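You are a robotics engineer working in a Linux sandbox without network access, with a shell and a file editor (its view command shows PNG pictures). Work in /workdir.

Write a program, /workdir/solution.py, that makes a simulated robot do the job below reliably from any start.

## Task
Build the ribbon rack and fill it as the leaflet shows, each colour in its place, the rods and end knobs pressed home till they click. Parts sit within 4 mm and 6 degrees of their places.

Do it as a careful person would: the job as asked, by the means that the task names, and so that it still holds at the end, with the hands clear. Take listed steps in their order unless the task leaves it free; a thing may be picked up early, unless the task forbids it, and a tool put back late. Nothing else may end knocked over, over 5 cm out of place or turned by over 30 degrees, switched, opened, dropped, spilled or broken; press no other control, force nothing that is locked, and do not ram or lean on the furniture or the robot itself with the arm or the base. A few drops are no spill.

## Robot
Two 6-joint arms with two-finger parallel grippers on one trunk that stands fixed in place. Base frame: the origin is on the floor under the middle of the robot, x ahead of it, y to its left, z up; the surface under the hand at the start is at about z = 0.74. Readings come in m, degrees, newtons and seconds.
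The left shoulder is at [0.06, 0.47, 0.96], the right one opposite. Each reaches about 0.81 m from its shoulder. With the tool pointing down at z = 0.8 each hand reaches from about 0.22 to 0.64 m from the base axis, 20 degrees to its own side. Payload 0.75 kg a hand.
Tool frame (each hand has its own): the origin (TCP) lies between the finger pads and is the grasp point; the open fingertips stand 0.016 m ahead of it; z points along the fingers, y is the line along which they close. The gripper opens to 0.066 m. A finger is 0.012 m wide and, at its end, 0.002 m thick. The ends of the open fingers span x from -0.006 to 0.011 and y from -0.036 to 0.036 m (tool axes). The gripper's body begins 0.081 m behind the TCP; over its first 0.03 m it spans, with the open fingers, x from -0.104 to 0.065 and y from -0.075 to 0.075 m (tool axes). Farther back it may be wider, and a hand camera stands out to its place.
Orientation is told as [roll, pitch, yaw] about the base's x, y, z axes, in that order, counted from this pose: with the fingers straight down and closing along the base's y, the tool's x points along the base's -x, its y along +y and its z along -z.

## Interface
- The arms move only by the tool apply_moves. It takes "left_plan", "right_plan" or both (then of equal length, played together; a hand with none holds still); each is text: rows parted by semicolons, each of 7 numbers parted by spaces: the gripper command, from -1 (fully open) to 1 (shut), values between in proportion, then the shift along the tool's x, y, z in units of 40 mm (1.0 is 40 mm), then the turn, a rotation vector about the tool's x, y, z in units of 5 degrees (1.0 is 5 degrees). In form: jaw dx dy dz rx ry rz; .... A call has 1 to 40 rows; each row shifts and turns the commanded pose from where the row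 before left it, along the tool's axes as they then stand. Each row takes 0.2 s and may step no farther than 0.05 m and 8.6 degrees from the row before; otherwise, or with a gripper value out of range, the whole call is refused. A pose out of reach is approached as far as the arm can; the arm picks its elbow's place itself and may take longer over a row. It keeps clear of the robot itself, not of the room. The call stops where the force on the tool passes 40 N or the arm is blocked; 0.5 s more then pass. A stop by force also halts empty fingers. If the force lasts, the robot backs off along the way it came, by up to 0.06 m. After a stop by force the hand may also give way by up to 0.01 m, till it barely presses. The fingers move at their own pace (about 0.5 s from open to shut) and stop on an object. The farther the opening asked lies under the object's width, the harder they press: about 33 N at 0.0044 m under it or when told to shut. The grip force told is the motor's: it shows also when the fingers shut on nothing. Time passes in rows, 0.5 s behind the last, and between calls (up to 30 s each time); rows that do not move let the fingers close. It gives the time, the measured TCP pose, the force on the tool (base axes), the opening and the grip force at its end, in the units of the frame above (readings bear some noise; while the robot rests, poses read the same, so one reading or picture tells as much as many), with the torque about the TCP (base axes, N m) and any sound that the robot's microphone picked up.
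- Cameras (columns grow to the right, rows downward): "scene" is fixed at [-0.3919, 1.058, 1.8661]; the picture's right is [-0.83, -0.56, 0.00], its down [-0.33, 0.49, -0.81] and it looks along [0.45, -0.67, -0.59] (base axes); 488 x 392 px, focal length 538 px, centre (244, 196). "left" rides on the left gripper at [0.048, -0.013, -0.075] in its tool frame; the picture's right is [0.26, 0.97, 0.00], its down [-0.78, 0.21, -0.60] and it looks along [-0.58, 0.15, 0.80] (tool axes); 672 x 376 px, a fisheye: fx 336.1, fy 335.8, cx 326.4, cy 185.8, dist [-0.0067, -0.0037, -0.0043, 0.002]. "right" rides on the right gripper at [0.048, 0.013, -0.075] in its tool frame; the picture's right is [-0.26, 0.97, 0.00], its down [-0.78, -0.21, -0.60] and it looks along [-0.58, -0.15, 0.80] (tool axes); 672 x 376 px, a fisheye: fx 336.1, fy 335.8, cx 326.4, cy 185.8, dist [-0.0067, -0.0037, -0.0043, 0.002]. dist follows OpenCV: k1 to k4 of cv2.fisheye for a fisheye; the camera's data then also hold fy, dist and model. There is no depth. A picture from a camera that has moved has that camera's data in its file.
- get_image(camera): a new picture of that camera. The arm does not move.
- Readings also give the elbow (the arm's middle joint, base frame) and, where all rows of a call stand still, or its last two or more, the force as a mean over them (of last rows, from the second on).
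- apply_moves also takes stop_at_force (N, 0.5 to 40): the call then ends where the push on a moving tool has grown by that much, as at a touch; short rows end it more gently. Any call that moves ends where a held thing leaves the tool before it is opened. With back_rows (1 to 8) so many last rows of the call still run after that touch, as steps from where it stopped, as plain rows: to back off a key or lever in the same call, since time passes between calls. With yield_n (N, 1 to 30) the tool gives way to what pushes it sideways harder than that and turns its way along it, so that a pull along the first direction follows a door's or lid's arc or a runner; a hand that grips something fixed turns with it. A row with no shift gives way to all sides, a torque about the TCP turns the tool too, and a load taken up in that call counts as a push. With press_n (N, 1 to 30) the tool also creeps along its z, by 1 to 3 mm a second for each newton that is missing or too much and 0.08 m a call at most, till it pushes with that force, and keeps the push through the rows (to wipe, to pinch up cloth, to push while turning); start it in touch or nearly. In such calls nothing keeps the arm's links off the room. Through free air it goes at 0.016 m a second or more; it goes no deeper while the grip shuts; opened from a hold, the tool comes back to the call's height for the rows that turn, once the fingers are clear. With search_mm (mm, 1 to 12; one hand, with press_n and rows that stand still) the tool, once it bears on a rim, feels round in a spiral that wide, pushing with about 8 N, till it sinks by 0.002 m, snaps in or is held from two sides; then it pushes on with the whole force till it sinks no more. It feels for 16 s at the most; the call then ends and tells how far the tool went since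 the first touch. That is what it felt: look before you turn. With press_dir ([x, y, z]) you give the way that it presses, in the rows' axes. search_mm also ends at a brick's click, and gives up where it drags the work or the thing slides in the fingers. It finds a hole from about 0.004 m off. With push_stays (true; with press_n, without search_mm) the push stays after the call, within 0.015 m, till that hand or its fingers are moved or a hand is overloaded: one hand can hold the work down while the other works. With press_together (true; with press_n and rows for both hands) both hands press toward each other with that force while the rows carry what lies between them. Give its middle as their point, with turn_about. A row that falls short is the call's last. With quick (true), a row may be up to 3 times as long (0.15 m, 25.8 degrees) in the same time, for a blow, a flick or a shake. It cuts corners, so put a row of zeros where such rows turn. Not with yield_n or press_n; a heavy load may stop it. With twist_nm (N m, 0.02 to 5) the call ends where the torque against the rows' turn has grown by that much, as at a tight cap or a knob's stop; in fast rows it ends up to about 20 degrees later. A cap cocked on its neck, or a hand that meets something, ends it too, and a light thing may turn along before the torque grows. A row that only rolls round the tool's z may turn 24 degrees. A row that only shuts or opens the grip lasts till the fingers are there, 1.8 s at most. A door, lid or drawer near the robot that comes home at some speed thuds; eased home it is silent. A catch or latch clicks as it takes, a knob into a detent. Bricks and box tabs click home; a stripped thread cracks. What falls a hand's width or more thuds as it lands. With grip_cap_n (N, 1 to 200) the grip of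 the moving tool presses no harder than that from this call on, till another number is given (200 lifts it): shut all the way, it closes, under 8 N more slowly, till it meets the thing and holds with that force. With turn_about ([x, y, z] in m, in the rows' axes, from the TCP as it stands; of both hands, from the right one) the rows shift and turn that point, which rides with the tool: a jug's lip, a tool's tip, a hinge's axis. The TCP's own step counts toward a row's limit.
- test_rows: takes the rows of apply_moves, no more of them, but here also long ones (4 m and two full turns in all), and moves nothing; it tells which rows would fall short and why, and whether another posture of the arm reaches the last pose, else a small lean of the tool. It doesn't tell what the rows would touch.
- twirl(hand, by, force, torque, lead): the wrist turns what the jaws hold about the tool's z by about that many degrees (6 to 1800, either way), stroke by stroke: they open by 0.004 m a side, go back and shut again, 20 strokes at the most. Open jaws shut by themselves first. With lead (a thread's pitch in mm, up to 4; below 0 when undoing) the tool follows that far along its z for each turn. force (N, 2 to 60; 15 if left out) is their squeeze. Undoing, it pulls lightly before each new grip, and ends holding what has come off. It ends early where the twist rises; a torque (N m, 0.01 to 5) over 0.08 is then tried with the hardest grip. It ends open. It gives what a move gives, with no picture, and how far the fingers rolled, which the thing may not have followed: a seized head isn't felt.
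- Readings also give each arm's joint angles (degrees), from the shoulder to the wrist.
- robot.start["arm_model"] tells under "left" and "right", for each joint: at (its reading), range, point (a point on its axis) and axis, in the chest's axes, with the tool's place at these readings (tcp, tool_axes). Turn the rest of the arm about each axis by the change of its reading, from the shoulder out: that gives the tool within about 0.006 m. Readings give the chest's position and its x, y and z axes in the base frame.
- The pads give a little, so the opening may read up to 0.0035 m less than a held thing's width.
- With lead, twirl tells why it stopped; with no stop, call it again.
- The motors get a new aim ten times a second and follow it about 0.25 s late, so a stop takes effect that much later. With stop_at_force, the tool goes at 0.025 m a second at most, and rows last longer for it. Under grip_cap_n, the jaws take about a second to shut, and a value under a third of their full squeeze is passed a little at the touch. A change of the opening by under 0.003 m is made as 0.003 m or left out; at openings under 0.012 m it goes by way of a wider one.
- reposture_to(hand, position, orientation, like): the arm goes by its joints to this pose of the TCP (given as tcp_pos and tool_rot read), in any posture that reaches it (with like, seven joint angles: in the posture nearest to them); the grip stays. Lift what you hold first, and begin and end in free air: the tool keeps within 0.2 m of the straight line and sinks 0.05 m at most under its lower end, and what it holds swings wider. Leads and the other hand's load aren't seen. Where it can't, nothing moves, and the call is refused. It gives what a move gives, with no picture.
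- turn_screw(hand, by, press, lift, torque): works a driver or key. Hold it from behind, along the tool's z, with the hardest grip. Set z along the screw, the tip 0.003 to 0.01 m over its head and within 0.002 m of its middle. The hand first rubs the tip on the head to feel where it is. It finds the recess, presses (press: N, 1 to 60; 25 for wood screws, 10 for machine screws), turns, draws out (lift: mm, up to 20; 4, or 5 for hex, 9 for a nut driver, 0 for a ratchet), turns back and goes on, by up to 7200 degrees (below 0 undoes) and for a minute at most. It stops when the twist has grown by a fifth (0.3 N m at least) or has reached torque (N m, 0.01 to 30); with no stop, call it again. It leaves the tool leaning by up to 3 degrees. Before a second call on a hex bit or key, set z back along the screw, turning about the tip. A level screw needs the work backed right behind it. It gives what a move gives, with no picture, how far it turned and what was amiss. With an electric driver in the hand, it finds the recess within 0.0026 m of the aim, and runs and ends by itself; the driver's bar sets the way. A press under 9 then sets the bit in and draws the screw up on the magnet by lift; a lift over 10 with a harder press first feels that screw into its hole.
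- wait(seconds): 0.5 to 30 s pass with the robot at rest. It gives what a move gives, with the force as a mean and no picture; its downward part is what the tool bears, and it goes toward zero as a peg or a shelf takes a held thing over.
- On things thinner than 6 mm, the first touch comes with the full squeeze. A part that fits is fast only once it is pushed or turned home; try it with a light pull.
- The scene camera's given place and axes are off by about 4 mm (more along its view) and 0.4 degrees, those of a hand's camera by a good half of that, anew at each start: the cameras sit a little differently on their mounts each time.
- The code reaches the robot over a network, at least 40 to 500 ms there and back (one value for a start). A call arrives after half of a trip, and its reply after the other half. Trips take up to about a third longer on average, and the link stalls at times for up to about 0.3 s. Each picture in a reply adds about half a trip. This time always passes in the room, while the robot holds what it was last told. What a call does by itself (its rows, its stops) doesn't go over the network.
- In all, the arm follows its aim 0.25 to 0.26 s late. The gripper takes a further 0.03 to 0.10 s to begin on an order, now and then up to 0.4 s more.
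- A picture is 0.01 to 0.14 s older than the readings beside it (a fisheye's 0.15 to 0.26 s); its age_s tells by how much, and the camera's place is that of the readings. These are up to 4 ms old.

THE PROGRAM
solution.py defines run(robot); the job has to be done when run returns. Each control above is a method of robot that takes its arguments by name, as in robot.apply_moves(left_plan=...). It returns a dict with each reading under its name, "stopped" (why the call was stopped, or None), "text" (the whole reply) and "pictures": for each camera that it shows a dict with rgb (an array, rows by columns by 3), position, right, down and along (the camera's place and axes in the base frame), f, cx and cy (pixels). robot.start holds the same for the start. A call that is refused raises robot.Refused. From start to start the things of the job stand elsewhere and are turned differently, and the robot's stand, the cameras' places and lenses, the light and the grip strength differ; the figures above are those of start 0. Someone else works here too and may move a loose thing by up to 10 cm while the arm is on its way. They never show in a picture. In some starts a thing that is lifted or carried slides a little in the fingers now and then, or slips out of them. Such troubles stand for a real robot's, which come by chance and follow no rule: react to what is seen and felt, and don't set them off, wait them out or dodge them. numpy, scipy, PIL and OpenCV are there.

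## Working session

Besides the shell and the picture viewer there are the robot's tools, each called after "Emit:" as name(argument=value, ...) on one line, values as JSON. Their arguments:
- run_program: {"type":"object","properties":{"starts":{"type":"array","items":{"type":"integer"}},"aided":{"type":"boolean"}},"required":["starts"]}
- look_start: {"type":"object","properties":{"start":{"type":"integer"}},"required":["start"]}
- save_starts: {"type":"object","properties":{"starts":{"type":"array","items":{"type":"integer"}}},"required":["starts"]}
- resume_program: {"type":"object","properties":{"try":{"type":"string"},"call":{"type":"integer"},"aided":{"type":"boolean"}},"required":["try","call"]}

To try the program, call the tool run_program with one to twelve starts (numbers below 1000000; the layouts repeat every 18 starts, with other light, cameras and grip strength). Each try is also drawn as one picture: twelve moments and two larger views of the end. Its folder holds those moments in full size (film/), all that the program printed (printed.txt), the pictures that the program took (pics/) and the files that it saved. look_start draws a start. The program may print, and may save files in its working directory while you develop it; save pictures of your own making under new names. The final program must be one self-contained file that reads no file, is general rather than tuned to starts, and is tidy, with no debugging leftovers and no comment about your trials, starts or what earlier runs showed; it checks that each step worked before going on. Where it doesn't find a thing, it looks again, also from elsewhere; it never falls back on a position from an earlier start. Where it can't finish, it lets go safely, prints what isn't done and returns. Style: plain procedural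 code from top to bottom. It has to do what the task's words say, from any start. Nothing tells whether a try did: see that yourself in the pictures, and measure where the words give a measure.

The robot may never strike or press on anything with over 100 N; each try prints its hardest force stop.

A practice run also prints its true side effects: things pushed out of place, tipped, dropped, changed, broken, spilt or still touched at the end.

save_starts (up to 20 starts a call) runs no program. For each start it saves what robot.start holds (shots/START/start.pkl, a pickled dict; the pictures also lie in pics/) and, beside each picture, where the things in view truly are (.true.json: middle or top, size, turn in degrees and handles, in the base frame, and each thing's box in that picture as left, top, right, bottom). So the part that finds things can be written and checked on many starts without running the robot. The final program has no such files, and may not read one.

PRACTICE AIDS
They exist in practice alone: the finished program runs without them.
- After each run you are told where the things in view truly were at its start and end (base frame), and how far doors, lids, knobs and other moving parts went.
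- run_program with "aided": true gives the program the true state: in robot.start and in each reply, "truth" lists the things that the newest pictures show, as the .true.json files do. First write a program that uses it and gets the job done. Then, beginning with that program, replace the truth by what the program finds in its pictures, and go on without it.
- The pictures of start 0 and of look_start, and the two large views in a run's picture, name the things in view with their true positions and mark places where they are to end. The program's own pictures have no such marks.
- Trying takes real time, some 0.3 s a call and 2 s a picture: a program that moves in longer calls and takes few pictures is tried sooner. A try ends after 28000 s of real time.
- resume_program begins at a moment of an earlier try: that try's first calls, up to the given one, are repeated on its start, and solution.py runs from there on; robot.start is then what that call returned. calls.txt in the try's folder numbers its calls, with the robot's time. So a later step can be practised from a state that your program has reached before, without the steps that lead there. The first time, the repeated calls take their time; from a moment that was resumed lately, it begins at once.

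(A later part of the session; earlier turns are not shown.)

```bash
        eye = inverse(T)[:3, 3]
        for solid in thing["shape"]["solids"]:
            centre = apply(T, solid["centre"])
            ahead = rays @ centre
            near = np.flatnonzero((centre @ centre - np.maximum(ahead, 0) ** 2 < solid["reach"] ** 2)
                                  & (lengths > ahead - solid["reach"]) & ~covered)
            if len(near):
                covered[near] = crosses(solid, eye, rays[near] @ T[:3, :3], lengths[near])
    return covered


def facing_edges(form, eye):
    """The edge points of a shape that face an eye: place, direction, way out, kind (OUTLINE if against the
    background) and the spacing that they stand for."""
    rows = [form["edges"]]
    for solid in form["solids"]:
        if solid.get("sides"):
            axis, to_eye = solid["axis"], eye - solid["start"]
            to_eye = to_eye - axis * (to_eye @ axis)
            cosine = min(solid["radius"] / np.linalg.norm(to_eye), 1)
            for side in (-1, 1):
                out = unit(to_eye) * cosine + side * np.cross(axis, unit(to_eye)) * np.sqrt(1 - cosine ** 2)
                a = (solid["start"] + out * solid["radius"]) / MM
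                rows.append(straight_edge(a, a + axis * solid["length"] / MM, out + 0.3 * unit(to_eye),
                                          out - 0.3 * unit(to_eye), OUTLINE))
    rows = np.vstack(rows)
    sight = eye - rows[:, :3]
    sight /= np.linalg.norm(sight, axis=1)[:, None]
    a, b, kind = (sight * rows[:, 6:9]).sum(1), (sight * rows[:, 9:12]).sum(1), rows[:, 12]
    if form["colour"] == "finger":
        return rows[:, :3], rows[:, 3:6], rows[:, 6:9], np.full(len(rows), OUTLINE), rows[:, 13]
    outline = (a * b < 0) & (kind != HOLLOW)
    keep = outline | ((kind == CREASE) & (np.minimum(a, b) > 0.12)) | ((kind == HOLLOW) & (a > 0.25))
    out = np.where((kind == HOLLOW)[:, None], rows[:, 9:12], rows[:, 6:9] + rows[:, 9:12])
    return rows[keep, :3], rows[keep, 3:6], out[keep], np.where(outline, OUTLINE, kind)[keep], rows[keep, 13]


def visible_edges(view, names):
    """The edge points of these things that the picture should show, some 4 pixels apart."""
    hand, lens = view["hand"], view["lens"]
    camera = inverse(where(hand + " eye"))
    found = []
    for number, name in enumerate(names):
        T = camera @ where(name)
        local, along, out, kind, spacing = facing_edges(things[name]["shape"], inverse(T)[:3, 3])
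        points = apply(T, local)
        runs = pixel_step(lens, points, along @ T[:3, :3].T)
        speed = np.linalg.norm(runs, axis=1) + 1e-9
        normals = runs[:, ::-1] * [-1, 1] / speed[:, None]
        normals *= np.sign((pixel_step(lens, points, out @ T[:3, :3].T) * normals).sum(1))[:, None]
        keep = in_frame(view, project(lens, points)) & (points[:, 2] > 0) & (spacing * speed > 3)
        found.append(np.column_stack([local, points, normals, kind, np.full(len(kind), number)])[keep])
    found = np.vstack(found)
    own = np.array([name.startswith(hand) for name in names])[found[:, 9].astype(int)]
    fingers = [name for name in names if name.startswith(hand)]
    found = found[np.where(own, ~hidden(hand, found[:, 3:6], fingers), ~hidden(hand, found[:, 3:6]))]
    pixels = project(lens, found[:, 3:6])
    own = np.array([name.startswith(hand) for name in names])[found[:, 9].astype(int)]
    found = found[own | (sample(view["fingers"], pixels) < 0.5)]
    return {"local": found[:, :3], "pixels": project(lens, found[:, 3:6]), "normals": found[:, 6:8],
            "kind": found[:, 8], "thing": found[:, 9].astype(int)}


def paint(view, names, grow):
    """A mask of where these things lie in the picture, grown by some pixels."""
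    mask = np.zeros(view["image"].shape[:2], np.uint8)
    camera = inverse(where(view["hand"] + " eye"))
    for name in names:
        for solid in things[name]["shape"]["solids"]:
            corners = apply(camera @ where(name), solid["corners"])
            corners = corners[corners[:, 2] > 0.002]
            if len(corners) > 2:
                rim = corners[cv2.convexHull((corners[:, :2] / corners[:, 2:]).astype(np.float32), returnPoints=False)[:, 0]]
                steps = np.linspace(0, 1, 6, endpoint=False)[:, None]
                rim = (rim[:, None] * (1 - steps) + np.roll(rim, -1, 0)[:, None] * steps).reshape(-1, 3)
                cv2.fillPoly(mask, [project(view["lens"], rim).round().astype(np.int32)], 1)
    return cv2.dilate(mask, cv2.getStructuringElement(cv2.MORPH_ELLIPSE, (2 * grow + 1,) * 2)).astype(np.float32)


def edge_candidates(view, edges, names, widths):
    """Across each edge point, the three likeliest edges of the picture: offsets and scores."""
    reach = np.ceil(widths.max()) + 3
    steps = np.arange(-reach, reach + 0.1, 0.5)
    normals = edges["normals"][:, None]
    line = edges["pixels"][:, None] + steps[:, None] * normals
    rgb = sum(sample(view["image"], line + side * normals[..., ::-1] * [-1, 1]) for side in (-1, 0, 1)) / 3
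    slope = np.linalg.norm(rgb[:, 2:] - rgb[:, :-2], axis=2)[:, 2:-2]
    before, peak, after = slope[:, :-2], slope[:, 1:-1], slope[:, 2:]
    inner, outer = rgb[:, :-8], rgb[:, 8:]
    offsets = steps[4:-4] + np.clip(0.25 * (before - after) / np.minimum(before - 2 * peak + after, -1e-6), -0.25, 0.25)
    contrast = np.linalg.norm(inner - outer, axis=2) / (inner.mean(2) + outer.mean(2) + 50)
    score = np.clip(contrast / 0.12, 0, 1) * np.clip(peak / 5, 0, 1) * (0.8 + 0.2 * peak / (peak.max(1, keepdims=True) + 1e-6))
    tints = [tint(side) - view["white"] for side in (inner, outer)]
    for number, name in enumerate(names):
        rows = edges["thing"] == number
        inside, outside = (likeness(t[rows], things[name]["shape"]["colour"]) for t in tints)
        kind, darker = edges["kind"][rows, None], (tints[1] - tints[0])[rows, :, 2] < -0.03
        score[rows] *= np.select([kind == OUTLINE, kind == CREASE],
                                 [(0.1 + 0.9 * inside) * (1 - 0.4 * outside), 0.7 * np.minimum(inside, outside)],
                                 (0.2 + 0.8 * inside) * darker)
    score *= (peak > before) & (peak >= after) & (abs(offsets) < widths[:, None])
    best = np.argsort(-score, axis=1)[:, :3]
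    return np.take_along_axis(offsets, best, 1), np.take_along_axis(score, best, 1)


def edge_slopes(view, edges, relative):
    """How far the edge points have moved across their edges, and how that depends on their things' twists."""
    T = np.array(relative)[edges["thing"]]
    points = np.einsum("nij,nj->ni", T[:, :3, :3], edges["local"]) + T[:, :3, 3]
    pixels = project(view["lens"], points)
    pull = np.column_stack([((project(view["lens"], points + T[:, :3, k] * 1e-5) - pixels) * edges["normals"]).sum(1)
                            for k in range(3)]) / 1e-5
    return ((pixels - edges["pixels"]) * edges["normals"]).sum(1), np.hstack([pull, np.cross(edges["local"], pull)])


def settle(view, names):
    """Fits these things' edges to the picture and corrects the filter's poses. Gives the covariance that
    follows and, for each thing, how many edge points should show and which share of them was found."""
    eye, count = view["hand"] + " eye", len(names)
    start, cov = snapshot(), world["cov"]
    model_error = block_diag(*[spread(0.08, 0.1) if "finger" in name else spread(0.15, 0.1) for name in names])
    extra, change, after = np.zeros(6 * count), np.zeros(len(cov)), None
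    for stage in range(4):
        camera = dependence(eye)
        A = np.vstack([adjoint(inverse(where(name))) @ (dependence(name) - camera) for name in names])
        before = A @ cov @ A.T + model_error
        edges = visible_edges(view, names)
        thing = edges["thing"]
        if len(thing) == 0:
            return cov, {name: (0, 0.0) for name in names}
        slopes = edge_slopes(view, edges, [on(eye, name) for name in names])[1]
        own = before.reshape(count, 6, count, 6)[np.arange(count), :, np.arange(count)]
        doubts = np.sqrt(np.einsum("ni,nij,nj->n", slopes, own[thing], slopes))
        widths = np.clip((3 * doubts + 2).clip(0, 18) / 2 ** stage, 3, None)
        offsets, scores = edge_candidates(view, edges, names, widths)
        for sharpen in (0.6, 0.4, 0.28):
            relative = [on(eye, name) @ from_twist(extra[6 * k:6 * k + 6]) for k, name in enumerate(names)]
            gone, slopes = edge_slopes(view, edges, relative)
            misses = offsets - gone[:, None]
            weights = scores / (1 + (misses / (widths * sharpen)[:, None]) ** 2) ** 2
            best = weights.argmax(1)[:, None]
            miss, weight, score = (np.take_along_axis(v, best, 1)[:, 0] for v in (misses, weights, scores))
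            weighted = slopes * (weight / (widths * 0.3) ** 2)[:, None]
            H = block_diag(*[weighted[thing == k].T @ slopes[thing == k] for k in range(count)])
            pull = np.concatenate([weighted[thing == k].T @ miss[thing == k] for k in range(count)])
            mixing = np.linalg.inv(np.eye(6 * count) + H @ before)
            force = mixing @ (pull + H @ (A @ change + extra))
            change, extra = cov @ (A.T @ force), model_error @ force
            correct(start, change)
        if widths.max() <= 3:
            break
    after = cov - cov @ A.T @ (mixing @ H) @ A @ cov
    good = (abs(miss) < 1.2) & (score > 0.15)
    view.update(edges=edges, good=good, miss=miss, names=names)
    sure = edges["kind"] != CREASE
    return (after + after.T) / 2, {name: (int((sure & (thing == k)).sum()), good[sure & (thing == k)].sum()
                                          / max(1, (sure & (thing == k)).sum())) for k, name in enumerate(names)}


def fit(view, skip=()):
    """Corrects the filter by a picture. Things whose edges aren't where they should be are left out."""
    hand = view["hand"]
    names = [name for name, thing in things.items() if thing["shape"] and len(thing["shape"]["edges"])
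             and not thing["lost"] and not name.startswith(OTHER[hand]) and name not in skip]
    shown = np.bincount(visible_edges(view, names)["thing"], minlength=len(names))
    names = [name for name, count in zip(names, shown) if count >= 5]
    start, support = snapshot(), {}
    while names:
        cov, found = settle(view, names)
        support.update(found)
        poor = [name for name in names if found[name][1] < 0.4 and found[name][0] >= 5]
        if not poor:
            world["cov"] = cov
            break
        correct(start, np.zeros(len(cov)))
        names = [name for name in names if name not in poor]
    view["support"] = support


def plane_pixels(view, points):
    """Pixels of points of the room, and whether the picture shows them past the fingers."""
    local = apply(inverse(where(view["hand"] + " eye")), points)
    pixels = project(view["lens"], local)
    return pixels, in_frame(view, pixels) & (local[..., 2] > 0) & (sample(view["fingers"], pixels) < 0.5)


def make_view(hand, picture):
    """Takes in a hand's picture with the reading that comes with it."""
    axes = np.column_stack([picture["right"], picture["down"], picture["along"]])
    u, _, v = np.linalg.svd(axes)
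    note_pose(hand, pose(u @ v, picture["position"]) @ inverse(READ_MOUNT[hand]))
    view = {"hand": hand, "lens": {key: picture[key] for key in ("f", "fy", "cx", "cy", "dist")},
            "image": cv2.GaussianBlur(picture["rgb"].astype(np.float32), (0, 0), 0.6)}
    fingers = [f"{hand} finger {side}" for side in (-1, 1)]
    view["fingers"] = paint(view, fingers, 5 if hand in world["white"] else 16)
    xs, ys = np.meshgrid(np.arange(0.3, 0.66, 0.008), np.arange(-0.6, 0.55, 0.008))
    pixels, shown = plane_pixels(view, np.column_stack([xs.ravel(), ys.ravel(), np.full(xs.size, TABLE)]))
    tints = tint(sample(view["image"], pixels[shown]))
    tints = tints[(tints[:, 2] > np.log(55)) & (tints[:, 2] < np.log(215))]
    white = world["white"].get(hand, np.array([0, 0.03, np.log(130)]))
    for window in (0.06, 0.04) if hand in world["white"] else (0.22, 0.12, 0.06):
        grey = tints[np.linalg.norm(tints[:, :2] - white[:2], axis=1) < window]
        if len(grey) > 150:
            white = np.median(grey, axis=0)
    world["white"].setdefault(hand, white)
    view["white"] = white.astype(np.float32)
    return view
E
sed -i 's/^from scipy.optimize import linear_sum_assignment/from scipy.linalg import block_diag\nfrom scipy.optimize import linear_sum_assignment/' w/p1_geom.py
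cat > w/p4_find.py <<'E'


# ---------------------------------------------------------------- finding things

def footprint(form, T, eye, height, size, cell):
    """A shape's outline as the eye sees it, cast on a level plane; a mask round the thing's own place."""
    mask = np.zeros((size, size), np.uint8)
    for solid in form["solids"]:
        rays = apply(T, solid["corners"]) - eye
        cast = eye[:2] + rays[:, :2] * (height - eye[2]) / np.minimum(rays[:, 2:], -0.02)
        corners = cv2.convexHull(((cast - T[:2, 3]) / cell + size // 2).astype(np.float32))
        cv2.fillConvexPoly(mask, (corners * 16).astype(np.int32), 1, shift=4)
    return mask.astype(np.float32)


def scan(view, form, rests, centre, reach, yaws, cell, known=(), colours=None):
    """Slides and turns a shape over the picture, as it lies level in each of its resting poses. Gives the
    best poses with their scores (1 at the most), the best first. known: things that cover their places."""
    eye = where(view["hand"] + " eye")[:3, 3]
    half = int((max(np.linalg.norm(s["corners"], axis=1).max() for s in form["solids"]) * 1.5 + 0.012) / cell)
    steps = np.arange(-int(reach / cell) - half, int(reach / cell) + half + 1) * cell
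    covered = paint(view, known, 2)
    results = []
    for rest in rests:
        height = rest[2, 3]
        grid = np.stack(np.broadcast_arrays(centre[0] + steps, centre[1] + steps[:, None], height), -1)
        pixels, shown = plane_pixels(view, grid)
        tints = tint(sample(view["image"], pixels)) - view["white"]
        like = np.max([likeness(tints, colour) for colour in colours or [form["colour"]]], axis=0)
        evidence = ((2 * like - 1) * (shown & (sample(covered, pixels) < 0.5))).astype(np.float32)
        for yaw in yaws:
            T = pose(turn(Z, yaw), [centre[0], centre[1], 0]) @ rest
            inside = footprint(form, T, eye, height, 2 * half + 1, cell)
            band = np.ones((2 * max(2, half // 12) + 1,) * 2)
            rim, around = inside - cv2.erode(inside, band), cv2.dilate(inside, band) - inside
            template = 0.3 * inside / inside.sum() + 0.3 * rim / rim.sum() - 0.4 * around / around.sum()
            scores = cv2.matchTemplate(evidence, template, cv2.TM_CCORR)
            _, score, _, (column, row) = cv2.minMaxLoc(scores)
            results.append((score, moved(T, [steps[column + half], steps[row + half], 0])))
    return sorted(results, key=lambda result: -result[0])


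def seen(view, name, share=0.6, count=12):
    points, found = view["support"].get(name, (0, 0))
    return points >= count and found >= share


def save_filter():
    return snapshot(), world["cov"].copy(), {n: (t["parent"], t["lost"]) for n, t in things.items()}


def restore_filter(saved):
    world["cov"] = saved[1].copy()
    for name, (parent, lost) in saved[2].items():
        things[name].update(parent=parent, lost=lost)
    correct(saved[0], np.zeros(len(saved[1])))


ROD_HOMES = [shift(119.8, -65.1, 22), shift(67.8, -65.1, 22), shift(15.5, -65.1, 22)]
KNOB_HOMES = [shift(-45.6, -75.2 - 55.2 * k, 19.4) for k in range(3)]
SPOOL_HOMES = [shift(x, y, 34) for x in (-98, 0, 98) for y in (84, 28, -28, -84)]
RODS, KNOBS, SPOOLS = ([f"{kind} {k + 1}" for k in range(n)] for kind, n in (("rod", 3), ("knob", 3), ("spool", 12)))
LEAFLET = [("red", "orange", "yellow", "green", "blue"), ("purple", "pink", "purple", "pink"), ("teal", "black", "teal")]
SPOOL_COLOURS = [colour for row in LEAFLET for colour in row]
FLAT = (0, 0, 1)


def add_parts():
    """Enters all things, as not yet found, with the parts in their holders."""
    put("mat", None, np.eye(4), spread(0, 0), mat_shape())
    put("tray", None, np.eye(4), spread(0, 0), tray_shape())
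    put("base", None, np.eye(4), spread(0, 0), base_shape())
    put("bar", None, np.eye(4), spread(0, 0), bar_shape())
    put("upright", "mat", shift(0, 0, 6 + TENON), spread([0.5, 0.3, 0.1], [0.3, 0.1, 0.2]), upright_shape())
    for name, home, end in zip(RODS, ROD_HOMES, ROD_ENDS):
        put(name, "mat", home, spread([0.3, 0.7, 0.2], [0.2, 0, 0.3]), rod_shape(end))
    for name, home in zip(KNOBS, KNOB_HOMES):
        put(name, "mat", home, spread([0.3, 0.7, 0.2], [0.3, 0, 0.5]), knob_shape())
    for name, home in zip(SPOOLS, SPOOL_HOMES):
        put(name, "tray", home, spread([0.3, 0.7, 0.2], [0.3, 0, 0.3]), spool_shape("black"))
    for name in ["mat", "tray", "base", "bar", "upright"] + RODS + KNOBS + SPOOLS:
        things[name]["lost"] = True


def read_colours(view):
    """Adds what the picture shows of each spool's colour to its votes."""
    camera = where(view["hand"] + " eye")
    for name in SPOOLS:
        T = where(name)
        up = unit((inverse(T) @ camera)[:3, 3] * [1, 0, 1])
        rim = np.array([turn(Y, a) @ up * SPOOL_RADIUS * MM + Y * y * MM for a in range(-40, 41, 10) for y in (-3, 0, 3)])
        pixels, shown = plane_pixels(view, apply(T, rim))
        tints = tint(sample(view["image"], pixels[shown])) - view["white"]
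        votes = np.array([likeness(tints, colour).sum() for colour in SPOOL_COLOURS])
        things[name]["votes"] = things[name].get("votes", 0) + votes
    rows, columns = linear_sum_assignment([-np.sqrt(things[name]["votes"]) for name in SPOOLS])
    for row, column in zip(rows, columns):
        things[SPOOLS[row]]["shape"]["colour"] = SPOOL_COLOURS[column]
        things[SPOOLS[row]]["sure"] = things[SPOOLS[row]]["votes"][column] > max(8, 0.8 * things[SPOOLS[row]]["votes"].max())


def find_holder(view, name, parts, colours, centre):
    """Looks for the mat or the tray with the parts on it."""
    form = things[name]["shape"]
    rest = pose(None, [0, 0, TABLE])
    saved = save_filter()
    score, T = scan(view, form, [rest], centre, 0.2, range(-30, 31, 3), 4 * MM, colours=colours)[0]
    put(name, None, T, spread([12, 12, 0.01], [0.001, 0.001, 4]))
    for part in parts:
        things[part]["lost"] = False
    if name == "tray":
        read_colours(view)
    fit(view)
    if seen(view, name, 0.5, 60) and sum(seen(view, part, 0.5, 8) for part in parts) >= len(parts) // 2:
        return True
    restore_filter(saved)
    return False
E
cat > w/off.py <<'E'
import sys,pickle,time,os; os.environ['OPENBLAS_NUM_THREADS']='1'; sys.path.insert(0,'/workdir/w')
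from mont import mont
import glob
exec(compile(''.join(open(f).read() for f in sorted(glob.glob('/workdir/w/p[1-9]_*.py'))),'core','exec'))
np.set_printoptions(precision=2,suppress=True,linewidth=170)
def overlay(view,sc=2,text=''):
    im=cv2.resize(np.clip(view['image'][:,:,::-1],0,255).astype(np.uint8),None,fx=sc,fy=sc,interpolation=cv2.INTER_CUBIC)
    if 'edges' in view:
        for u,g,k in zip(view['edges']['pixels'],view['good'],view['edges']['kind']):
            cv2.circle(im,tuple(((u+.5)*sc*8-4).astype(int)),9,((0,255,0) if k!=1 else (255,255,0)) if g else ((0,0,255) if k!=1 else (255,0,255)),-1,cv2.LINE_AA,3)
    im=cv2.rotate(im,cv2.ROTATE_180); cv2.putText(im,text,(5,18),0,0.6,(0,255,255),1); return im
def sup(view): return ' '.join(f"{n.replace('finger','f').replace('spool ','s').replace(' ','')}:{c}/{s:.2f}" for n,(c,s) in view['support'].items())
E
cat > w/t1.py <<'E'
exec(open('/workdir/w/off.py').read())
from show import pics
ims=[]
for s in [7,2,4,6,13,17]:
    run=f'/workdir/runs/005_start{s}'; P=pics(run); st=pickle.load(open(run+'/log.pkl','rb'))[0][2]
    start_filter(st); add_parts()
    for j in range(4):
        tag,h,p,r=P[j]; t=time.time(); note_pose(OTHER[h],read_pose(r,OTHER[h]))
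        v=make_view(h,p)
        if h=='left' and things['mat']['lost']: ok=find_holder(v,'mat',['upright']+RODS+KNOBS,['felt'],[0.46,0.35])
        elif h=='right' and things['tray']['lost']: ok=find_holder(v,'tray',SPOOLS,['plywood']+SPOOL_COLOURS,[0.45,-0.38])
        else: fit(v); ok=None
        n='mat' if h=='left' else 'tray'
        print(s,j,ok,'%.2fs'%(time.time()-t),v['white'],where(n)[:3,3]*1000,'%.1f'%heading(where(n)),sup(v))
        if j in(1,3): ims.append(overlay(v,1.5)[:,170:840])
    print([things[n]['shape']['colour'] for n in SPOOLS])
mont(ims,'/workdir/w/a.png',4,0.75)
E
python3 w/t1.py
```

```text
7 0 False 0.31s [-0.03  0.05  4.92] [0. 0. 0.] 0.0 leftf-1:77/1.00 leftf1:77/1.00 mat:112/0.65 upright:98/0.00 rod1:19/0.58 rod2:14/0.36 rod3:9/0.44 knob1:10/0.00 knob2:5/0.00 knob3:20/0.00
7 1 False 0.29s [-0.03  0.06  5.  ] [0. 0. 0.] 0.0 leftf-1:77/1.00 leftf1:77/1.00 mat:119/0.66 upright:104/0.00 rod1:23/0.61 rod2:20/0.50 rod3:17/0.35 knob1:16/0.00 knob2:10/0.10 knob3:20/0.00
7 2 True 0.40s [-0.05  0.06  5.02] [ 420.95 -425.05  740.  ] -4.4 rightf-1:77/1.00 rightf1:77/1.00 tray:131/0.87 s1:17/0.41 s2:20/0.10 s3:16/0.62 s4:18/0.39 s5:16/0.50 s6:18/0.67 s7:16/0.06 s8:16/0.44 s9:16/0.50 s10:16/0.69 s11:16/0.50 s12:17/0.24
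7 3 None 0.16s [-0.05  0.06  4.95] [ 420.73 -423.3   740.  ] -3.4 rightf-1:77/1.00 rightf1:77/1.00 tray:125/0.87 s1:19/0.47 s2:18/0.00 s3:19/0.42 s4:24/0.21 s5:19/0.53 s6:19/0.68 s7:17/0.00 s8:25/0.24 s9:17/0.47 s10:17/0.71 s11:17/0.41 s12:24/0.38
['teal', 'black', 'purple', 'purple', 'pink', 'red', 'yellow', 'blue', 'green', 'pink', 'orange', 'teal']
2 0 False 0.26s [-0.06  0.04  4.82] [0. 0. 0.] 0.0 leftf-1:77/1.00 leftf1:77/1.00 mat:91/0.71 upright:92/0.01 rod1:41/0.44 rod2:39/0.38 rod3:35/0.26 knob1:16/0.00 knob2:7/0.00
2 1 False 0.24s [-0.06  0.04  4.78] [0. 0. 0.] 0.0 leftf-1:77/1.00 leftf1:77/1.00 mat:95/0.74 upright:102/0.00 rod1:45/0.38 rod2:41/0.32 rod3:39/0.15 knob1:14/0.14 knob2:11/0.18
2 2 False 0.33s [-0.    0.01  4.72] [0. 0. 0.] 0.0 rightf-1:77/1.00 rightf1:77/1.00 tray:107/0.70 s1:12/0.33 s2:17/0.35 s3:20/0.20 s4:16/0.31 s6:16/0.38 s7:16/0.62 s8:16/0.31 s10:16/0.38 s11:16/0.56 s12:16/0.31
2 3 False 0.40s [-0.    0.01  4.78] [0. 0. 0.] 0.0 rightf-1:77/0.99 rightf1:77/1.00 tray:98/0.69 s1:20/0.30 s2:19/0.37 s3:19/0.74 s4:20/0.35 s5:6/0.33 s6:18/0.39 s7:18/0.72 s8:18/0.39 s9:8/0.38 s10:16/0.38 s11:16/0.69 s12:16/0.19
['black', 'yellow', 'purple', 'pink', 'purple', 'red', 'teal', 'blue', 'green', 'pink', 'orange', 'teal']
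4 0 False 0.26s [-0.01 -0.01  4.99] [0. 0. 0.] 0.0 leftf-1:77/1.00 leftf1:77/1.00 mat:54/0.63 upright:94/0.05 rod1:46/0.48 rod2:41/0.32 rod3:35/0.31 knob1:16/0.00 knob2:16/0.00
4 1 False 0.26s [-0.01 -0.    5.07] [0. 0. 0.] 0.0 leftf-1:77/1.00 leftf1:77/1.00 mat:104/0.61 upright:92/0.01 rod1:48/0.50 rod2:43/0.35 rod3:37/0.24 knob1:16/0.00 knob2:15/0.00
4 2 True 0.28s [-0.04  0.01  4.98] [ 478.5  -348.85  740.  ] -6.5 rightf-1:77/0.96 rightf1:77/1.00 tray:104/0.81 s3:18/0.72 s4:17/0.59 s6:8/0.50 s7:16/0.62 s8:16/0.69 s9:6/0.00 s10:17/0.47 s11:15/0.67 s12:16/0.69
4 3 None 0.16s [-0.04  0.01  4.92] [ 482.09 -352.74  740.  ] -7.0 rightf-1:77/1.00 rightf1:77/0.97 tray:105/0.69 s1:9/0.44 s2:12/0.00 s3:19/0.84 s4:20/0.40 s6:18/0.50 s7:18/0.78 s8:18/0.50 s9:14/0.07 s10:18/0.22 s11:16/0.69 s12:16/0.44
['green', 'pink', 'purple', 'purple', 'yellow', 'red', 'teal', 'blue', 'black', 'pink', 'orange', 'teal']
6 0 False 0.26s [-0.    0.03  4.72] [0. 0. 0.] 0.0 leftf-1:77/1.00 leftf1:77/1.00 mat:98/0.70 upright:97/0.08 rod1:47/0.40 rod2:42/0.38 rod3:36/0.33 knob1:14/0.00 knob2:14/0.00
6 1 False 0.25s [-0.    0.03  4.63] [0. 0. 0.] 0.0 leftf-1:77/0.99 leftf1:77/1.00 mat:100/0.66 upright:97/0.03 rod1:48/0.38 rod2:42/0.29 rod3:36/0.17 knob1:14/0.14 knob2:15/0.27 knob3:0/0.00
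6 2 False 0.36s [ 0.04 -0.03  4.67] [0. 0. 0.] 0.0 rightf-1:77/1.00 rightf1:77/1.00 tray:107/0.73 s1:17/0.59 s2:8/0.88 s3:17/0.35 s4:17/0.76 s6:4/0.25 s7:16/0.50 s8:16/0.69 s9:0/0.00 s10:17/0.41 s11:16/0.00 s12:16/0.00
6 3 False 0.36s [ 0.03 -0.02  4.7 ] [0. 0. 0.] 0.0 rightf-1:77/0.99 rightf1:77/0.96 tray:109/0.67 s1:22/0.36 s2:16/0.38 s3:19/0.37 s4:19/0.58 s6:14/0.36 s7:18/0.39 s8:18/0.56 s9:13/0.23 s10:17/0.35 s11:15/0.47 s12:15/0.67
['black', 'yellow', 'purple', 'purple', 'pink', 'red', 'teal', 'blue', 'green', 'pink', 'orange', 'teal']
13 0 False 0.30s [ 0.   -0.    4.97] [0. 0. 0.] 0.0 leftf-1:77/0.99 leftf1:77/1.00 mat:56/0.68 upright:94/0.06 rod1:45/0.58 rod2:41/0.51 rod3:36/0.39 knob1:16/0.00 knob2:16/0.00
13 1 True 0.21s [ 0.   -0.    4.99] [527.04 403.02 740.  ] -6.9 leftf-1:77/0.99 leftf1:77/1.00 mat:129/1.00 upright:110/0.95 rod1:47/0.91 rod2:41/0.95 rod3:35/0.94 knob1:14/1.00 knob2:14/1.00 knob3:15/1.00
13 2 False 0.30s [-0.02 -0.    4.81] [0. 0. 0.] 0.0 rightf-1:77/0.97 rightf1:77/0.99 tray:102/0.75 s1:9/0.44 s3:10/0.60 s4:18/0.78 s7:16/0.44 s8:18/0.61 s10:9/0.33 s11:17/0.29 s12:14/0.71
13 3 True 0.40s [-0.02 -0.    4.9 ] [ 486.72 -309.28  740.  ] -2.5 rightf-1:77/1.00 rightf1:77/0.99 tray:106/0.75 s1:19/0.53 s2:9/0.67 s3:20/0.55 s4:19/0.79 s6:7/0.71 s7:18/0.44 s8:18/0.72 s9:0/0.00 s10:17/0.29 s11:16/0.38 s12:16/0.62
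['black', 'yellow', 'purple', 'purple', 'pink', 'red', 'teal', 'blue', 'green', 'pink', 'orange', 'teal']
17 0 False 0.22s [0.01 0.01 4.76] [0. 0. 0.] 0.0 leftf-1:77/1.00 leftf1:77/1.00 mat:68/0.49 upright:73/0.38 knob2:7/0.00 knob3:18/0.00
17 1 False 0.24s [0.01 0.02 4.84] [0. 0. 0.] 0.0 leftf-1:77/0.96 leftf1:77/1.00 mat:102/0.68 upright:108/0.55 rod1:7/0.00 knob1:8/0.00 knob2:20/0.20 knob3:20/0.00
17 2 False 0.26s [ 0.01 -0.01  4.76] [0. 0. 0.] 0.0 rightf-1:74/0.85 rightf1:77/0.90 tray:78/0.67 s1:12/0.00 s2:18/0.00 s3:25/0.00 s4:26/0.12 s5:17/0.06 s6:16/0.12 s7:21/0.05 s8:21/0.24 s9:16/0.25 s10:16/0.12 s11:14/0.07
17 3 False 0.25s [ 0.01 -0.01  4.77] [0. 0. 0.] 0.0 rightf-1:74/0.85 rightf1:77/0.90 tray:81/0.60 s1:12/0.08 s2:18/0.00 s3:26/0.12 s4:26/0.23 s5:20/0.05 s6:25/0.12 s7:26/0.08 s8:26/0.19 s9:18/0.17 s10:21/0.05 s11:9/0.22
['pink', 'teal', 'black', 'teal', 'orange', 'yellow', 'purple', 'purple', 'pink', 'red', 'green', 'blue']
```

```bash
cd /workdir; ls; ls w; wc -l w/*.py
```

```text
pics
runs
shots
solution.py
start0
w
a.png
b.png
ba.py
ba7.pkl
c.png
dev.py
e2.py
e3.py
fing.py
kin.py
mont.py
mounts.pkl
off.py
ov.py
p1_geom.py
p2_shapes.py
p3_filter.py
p4_find.py
show.py
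t1.py
vis0.py
  153 w/ba.py
   40 w/dev.py
   46 w/e2.py
   21 w/e3.py
   44 w/fing.py
   35 w/kin.py
   12 w/mont.py
   12 w/off.py
    7 w/ov.py
  154 w/p1_geom.py
  172 w/p2_shapes.py
  434 w/p3_filter.py
  117 w/p4_find.py
   16 w/show.py
   17 w/t1.py
   32 w/vis0.py
 1312 total
```

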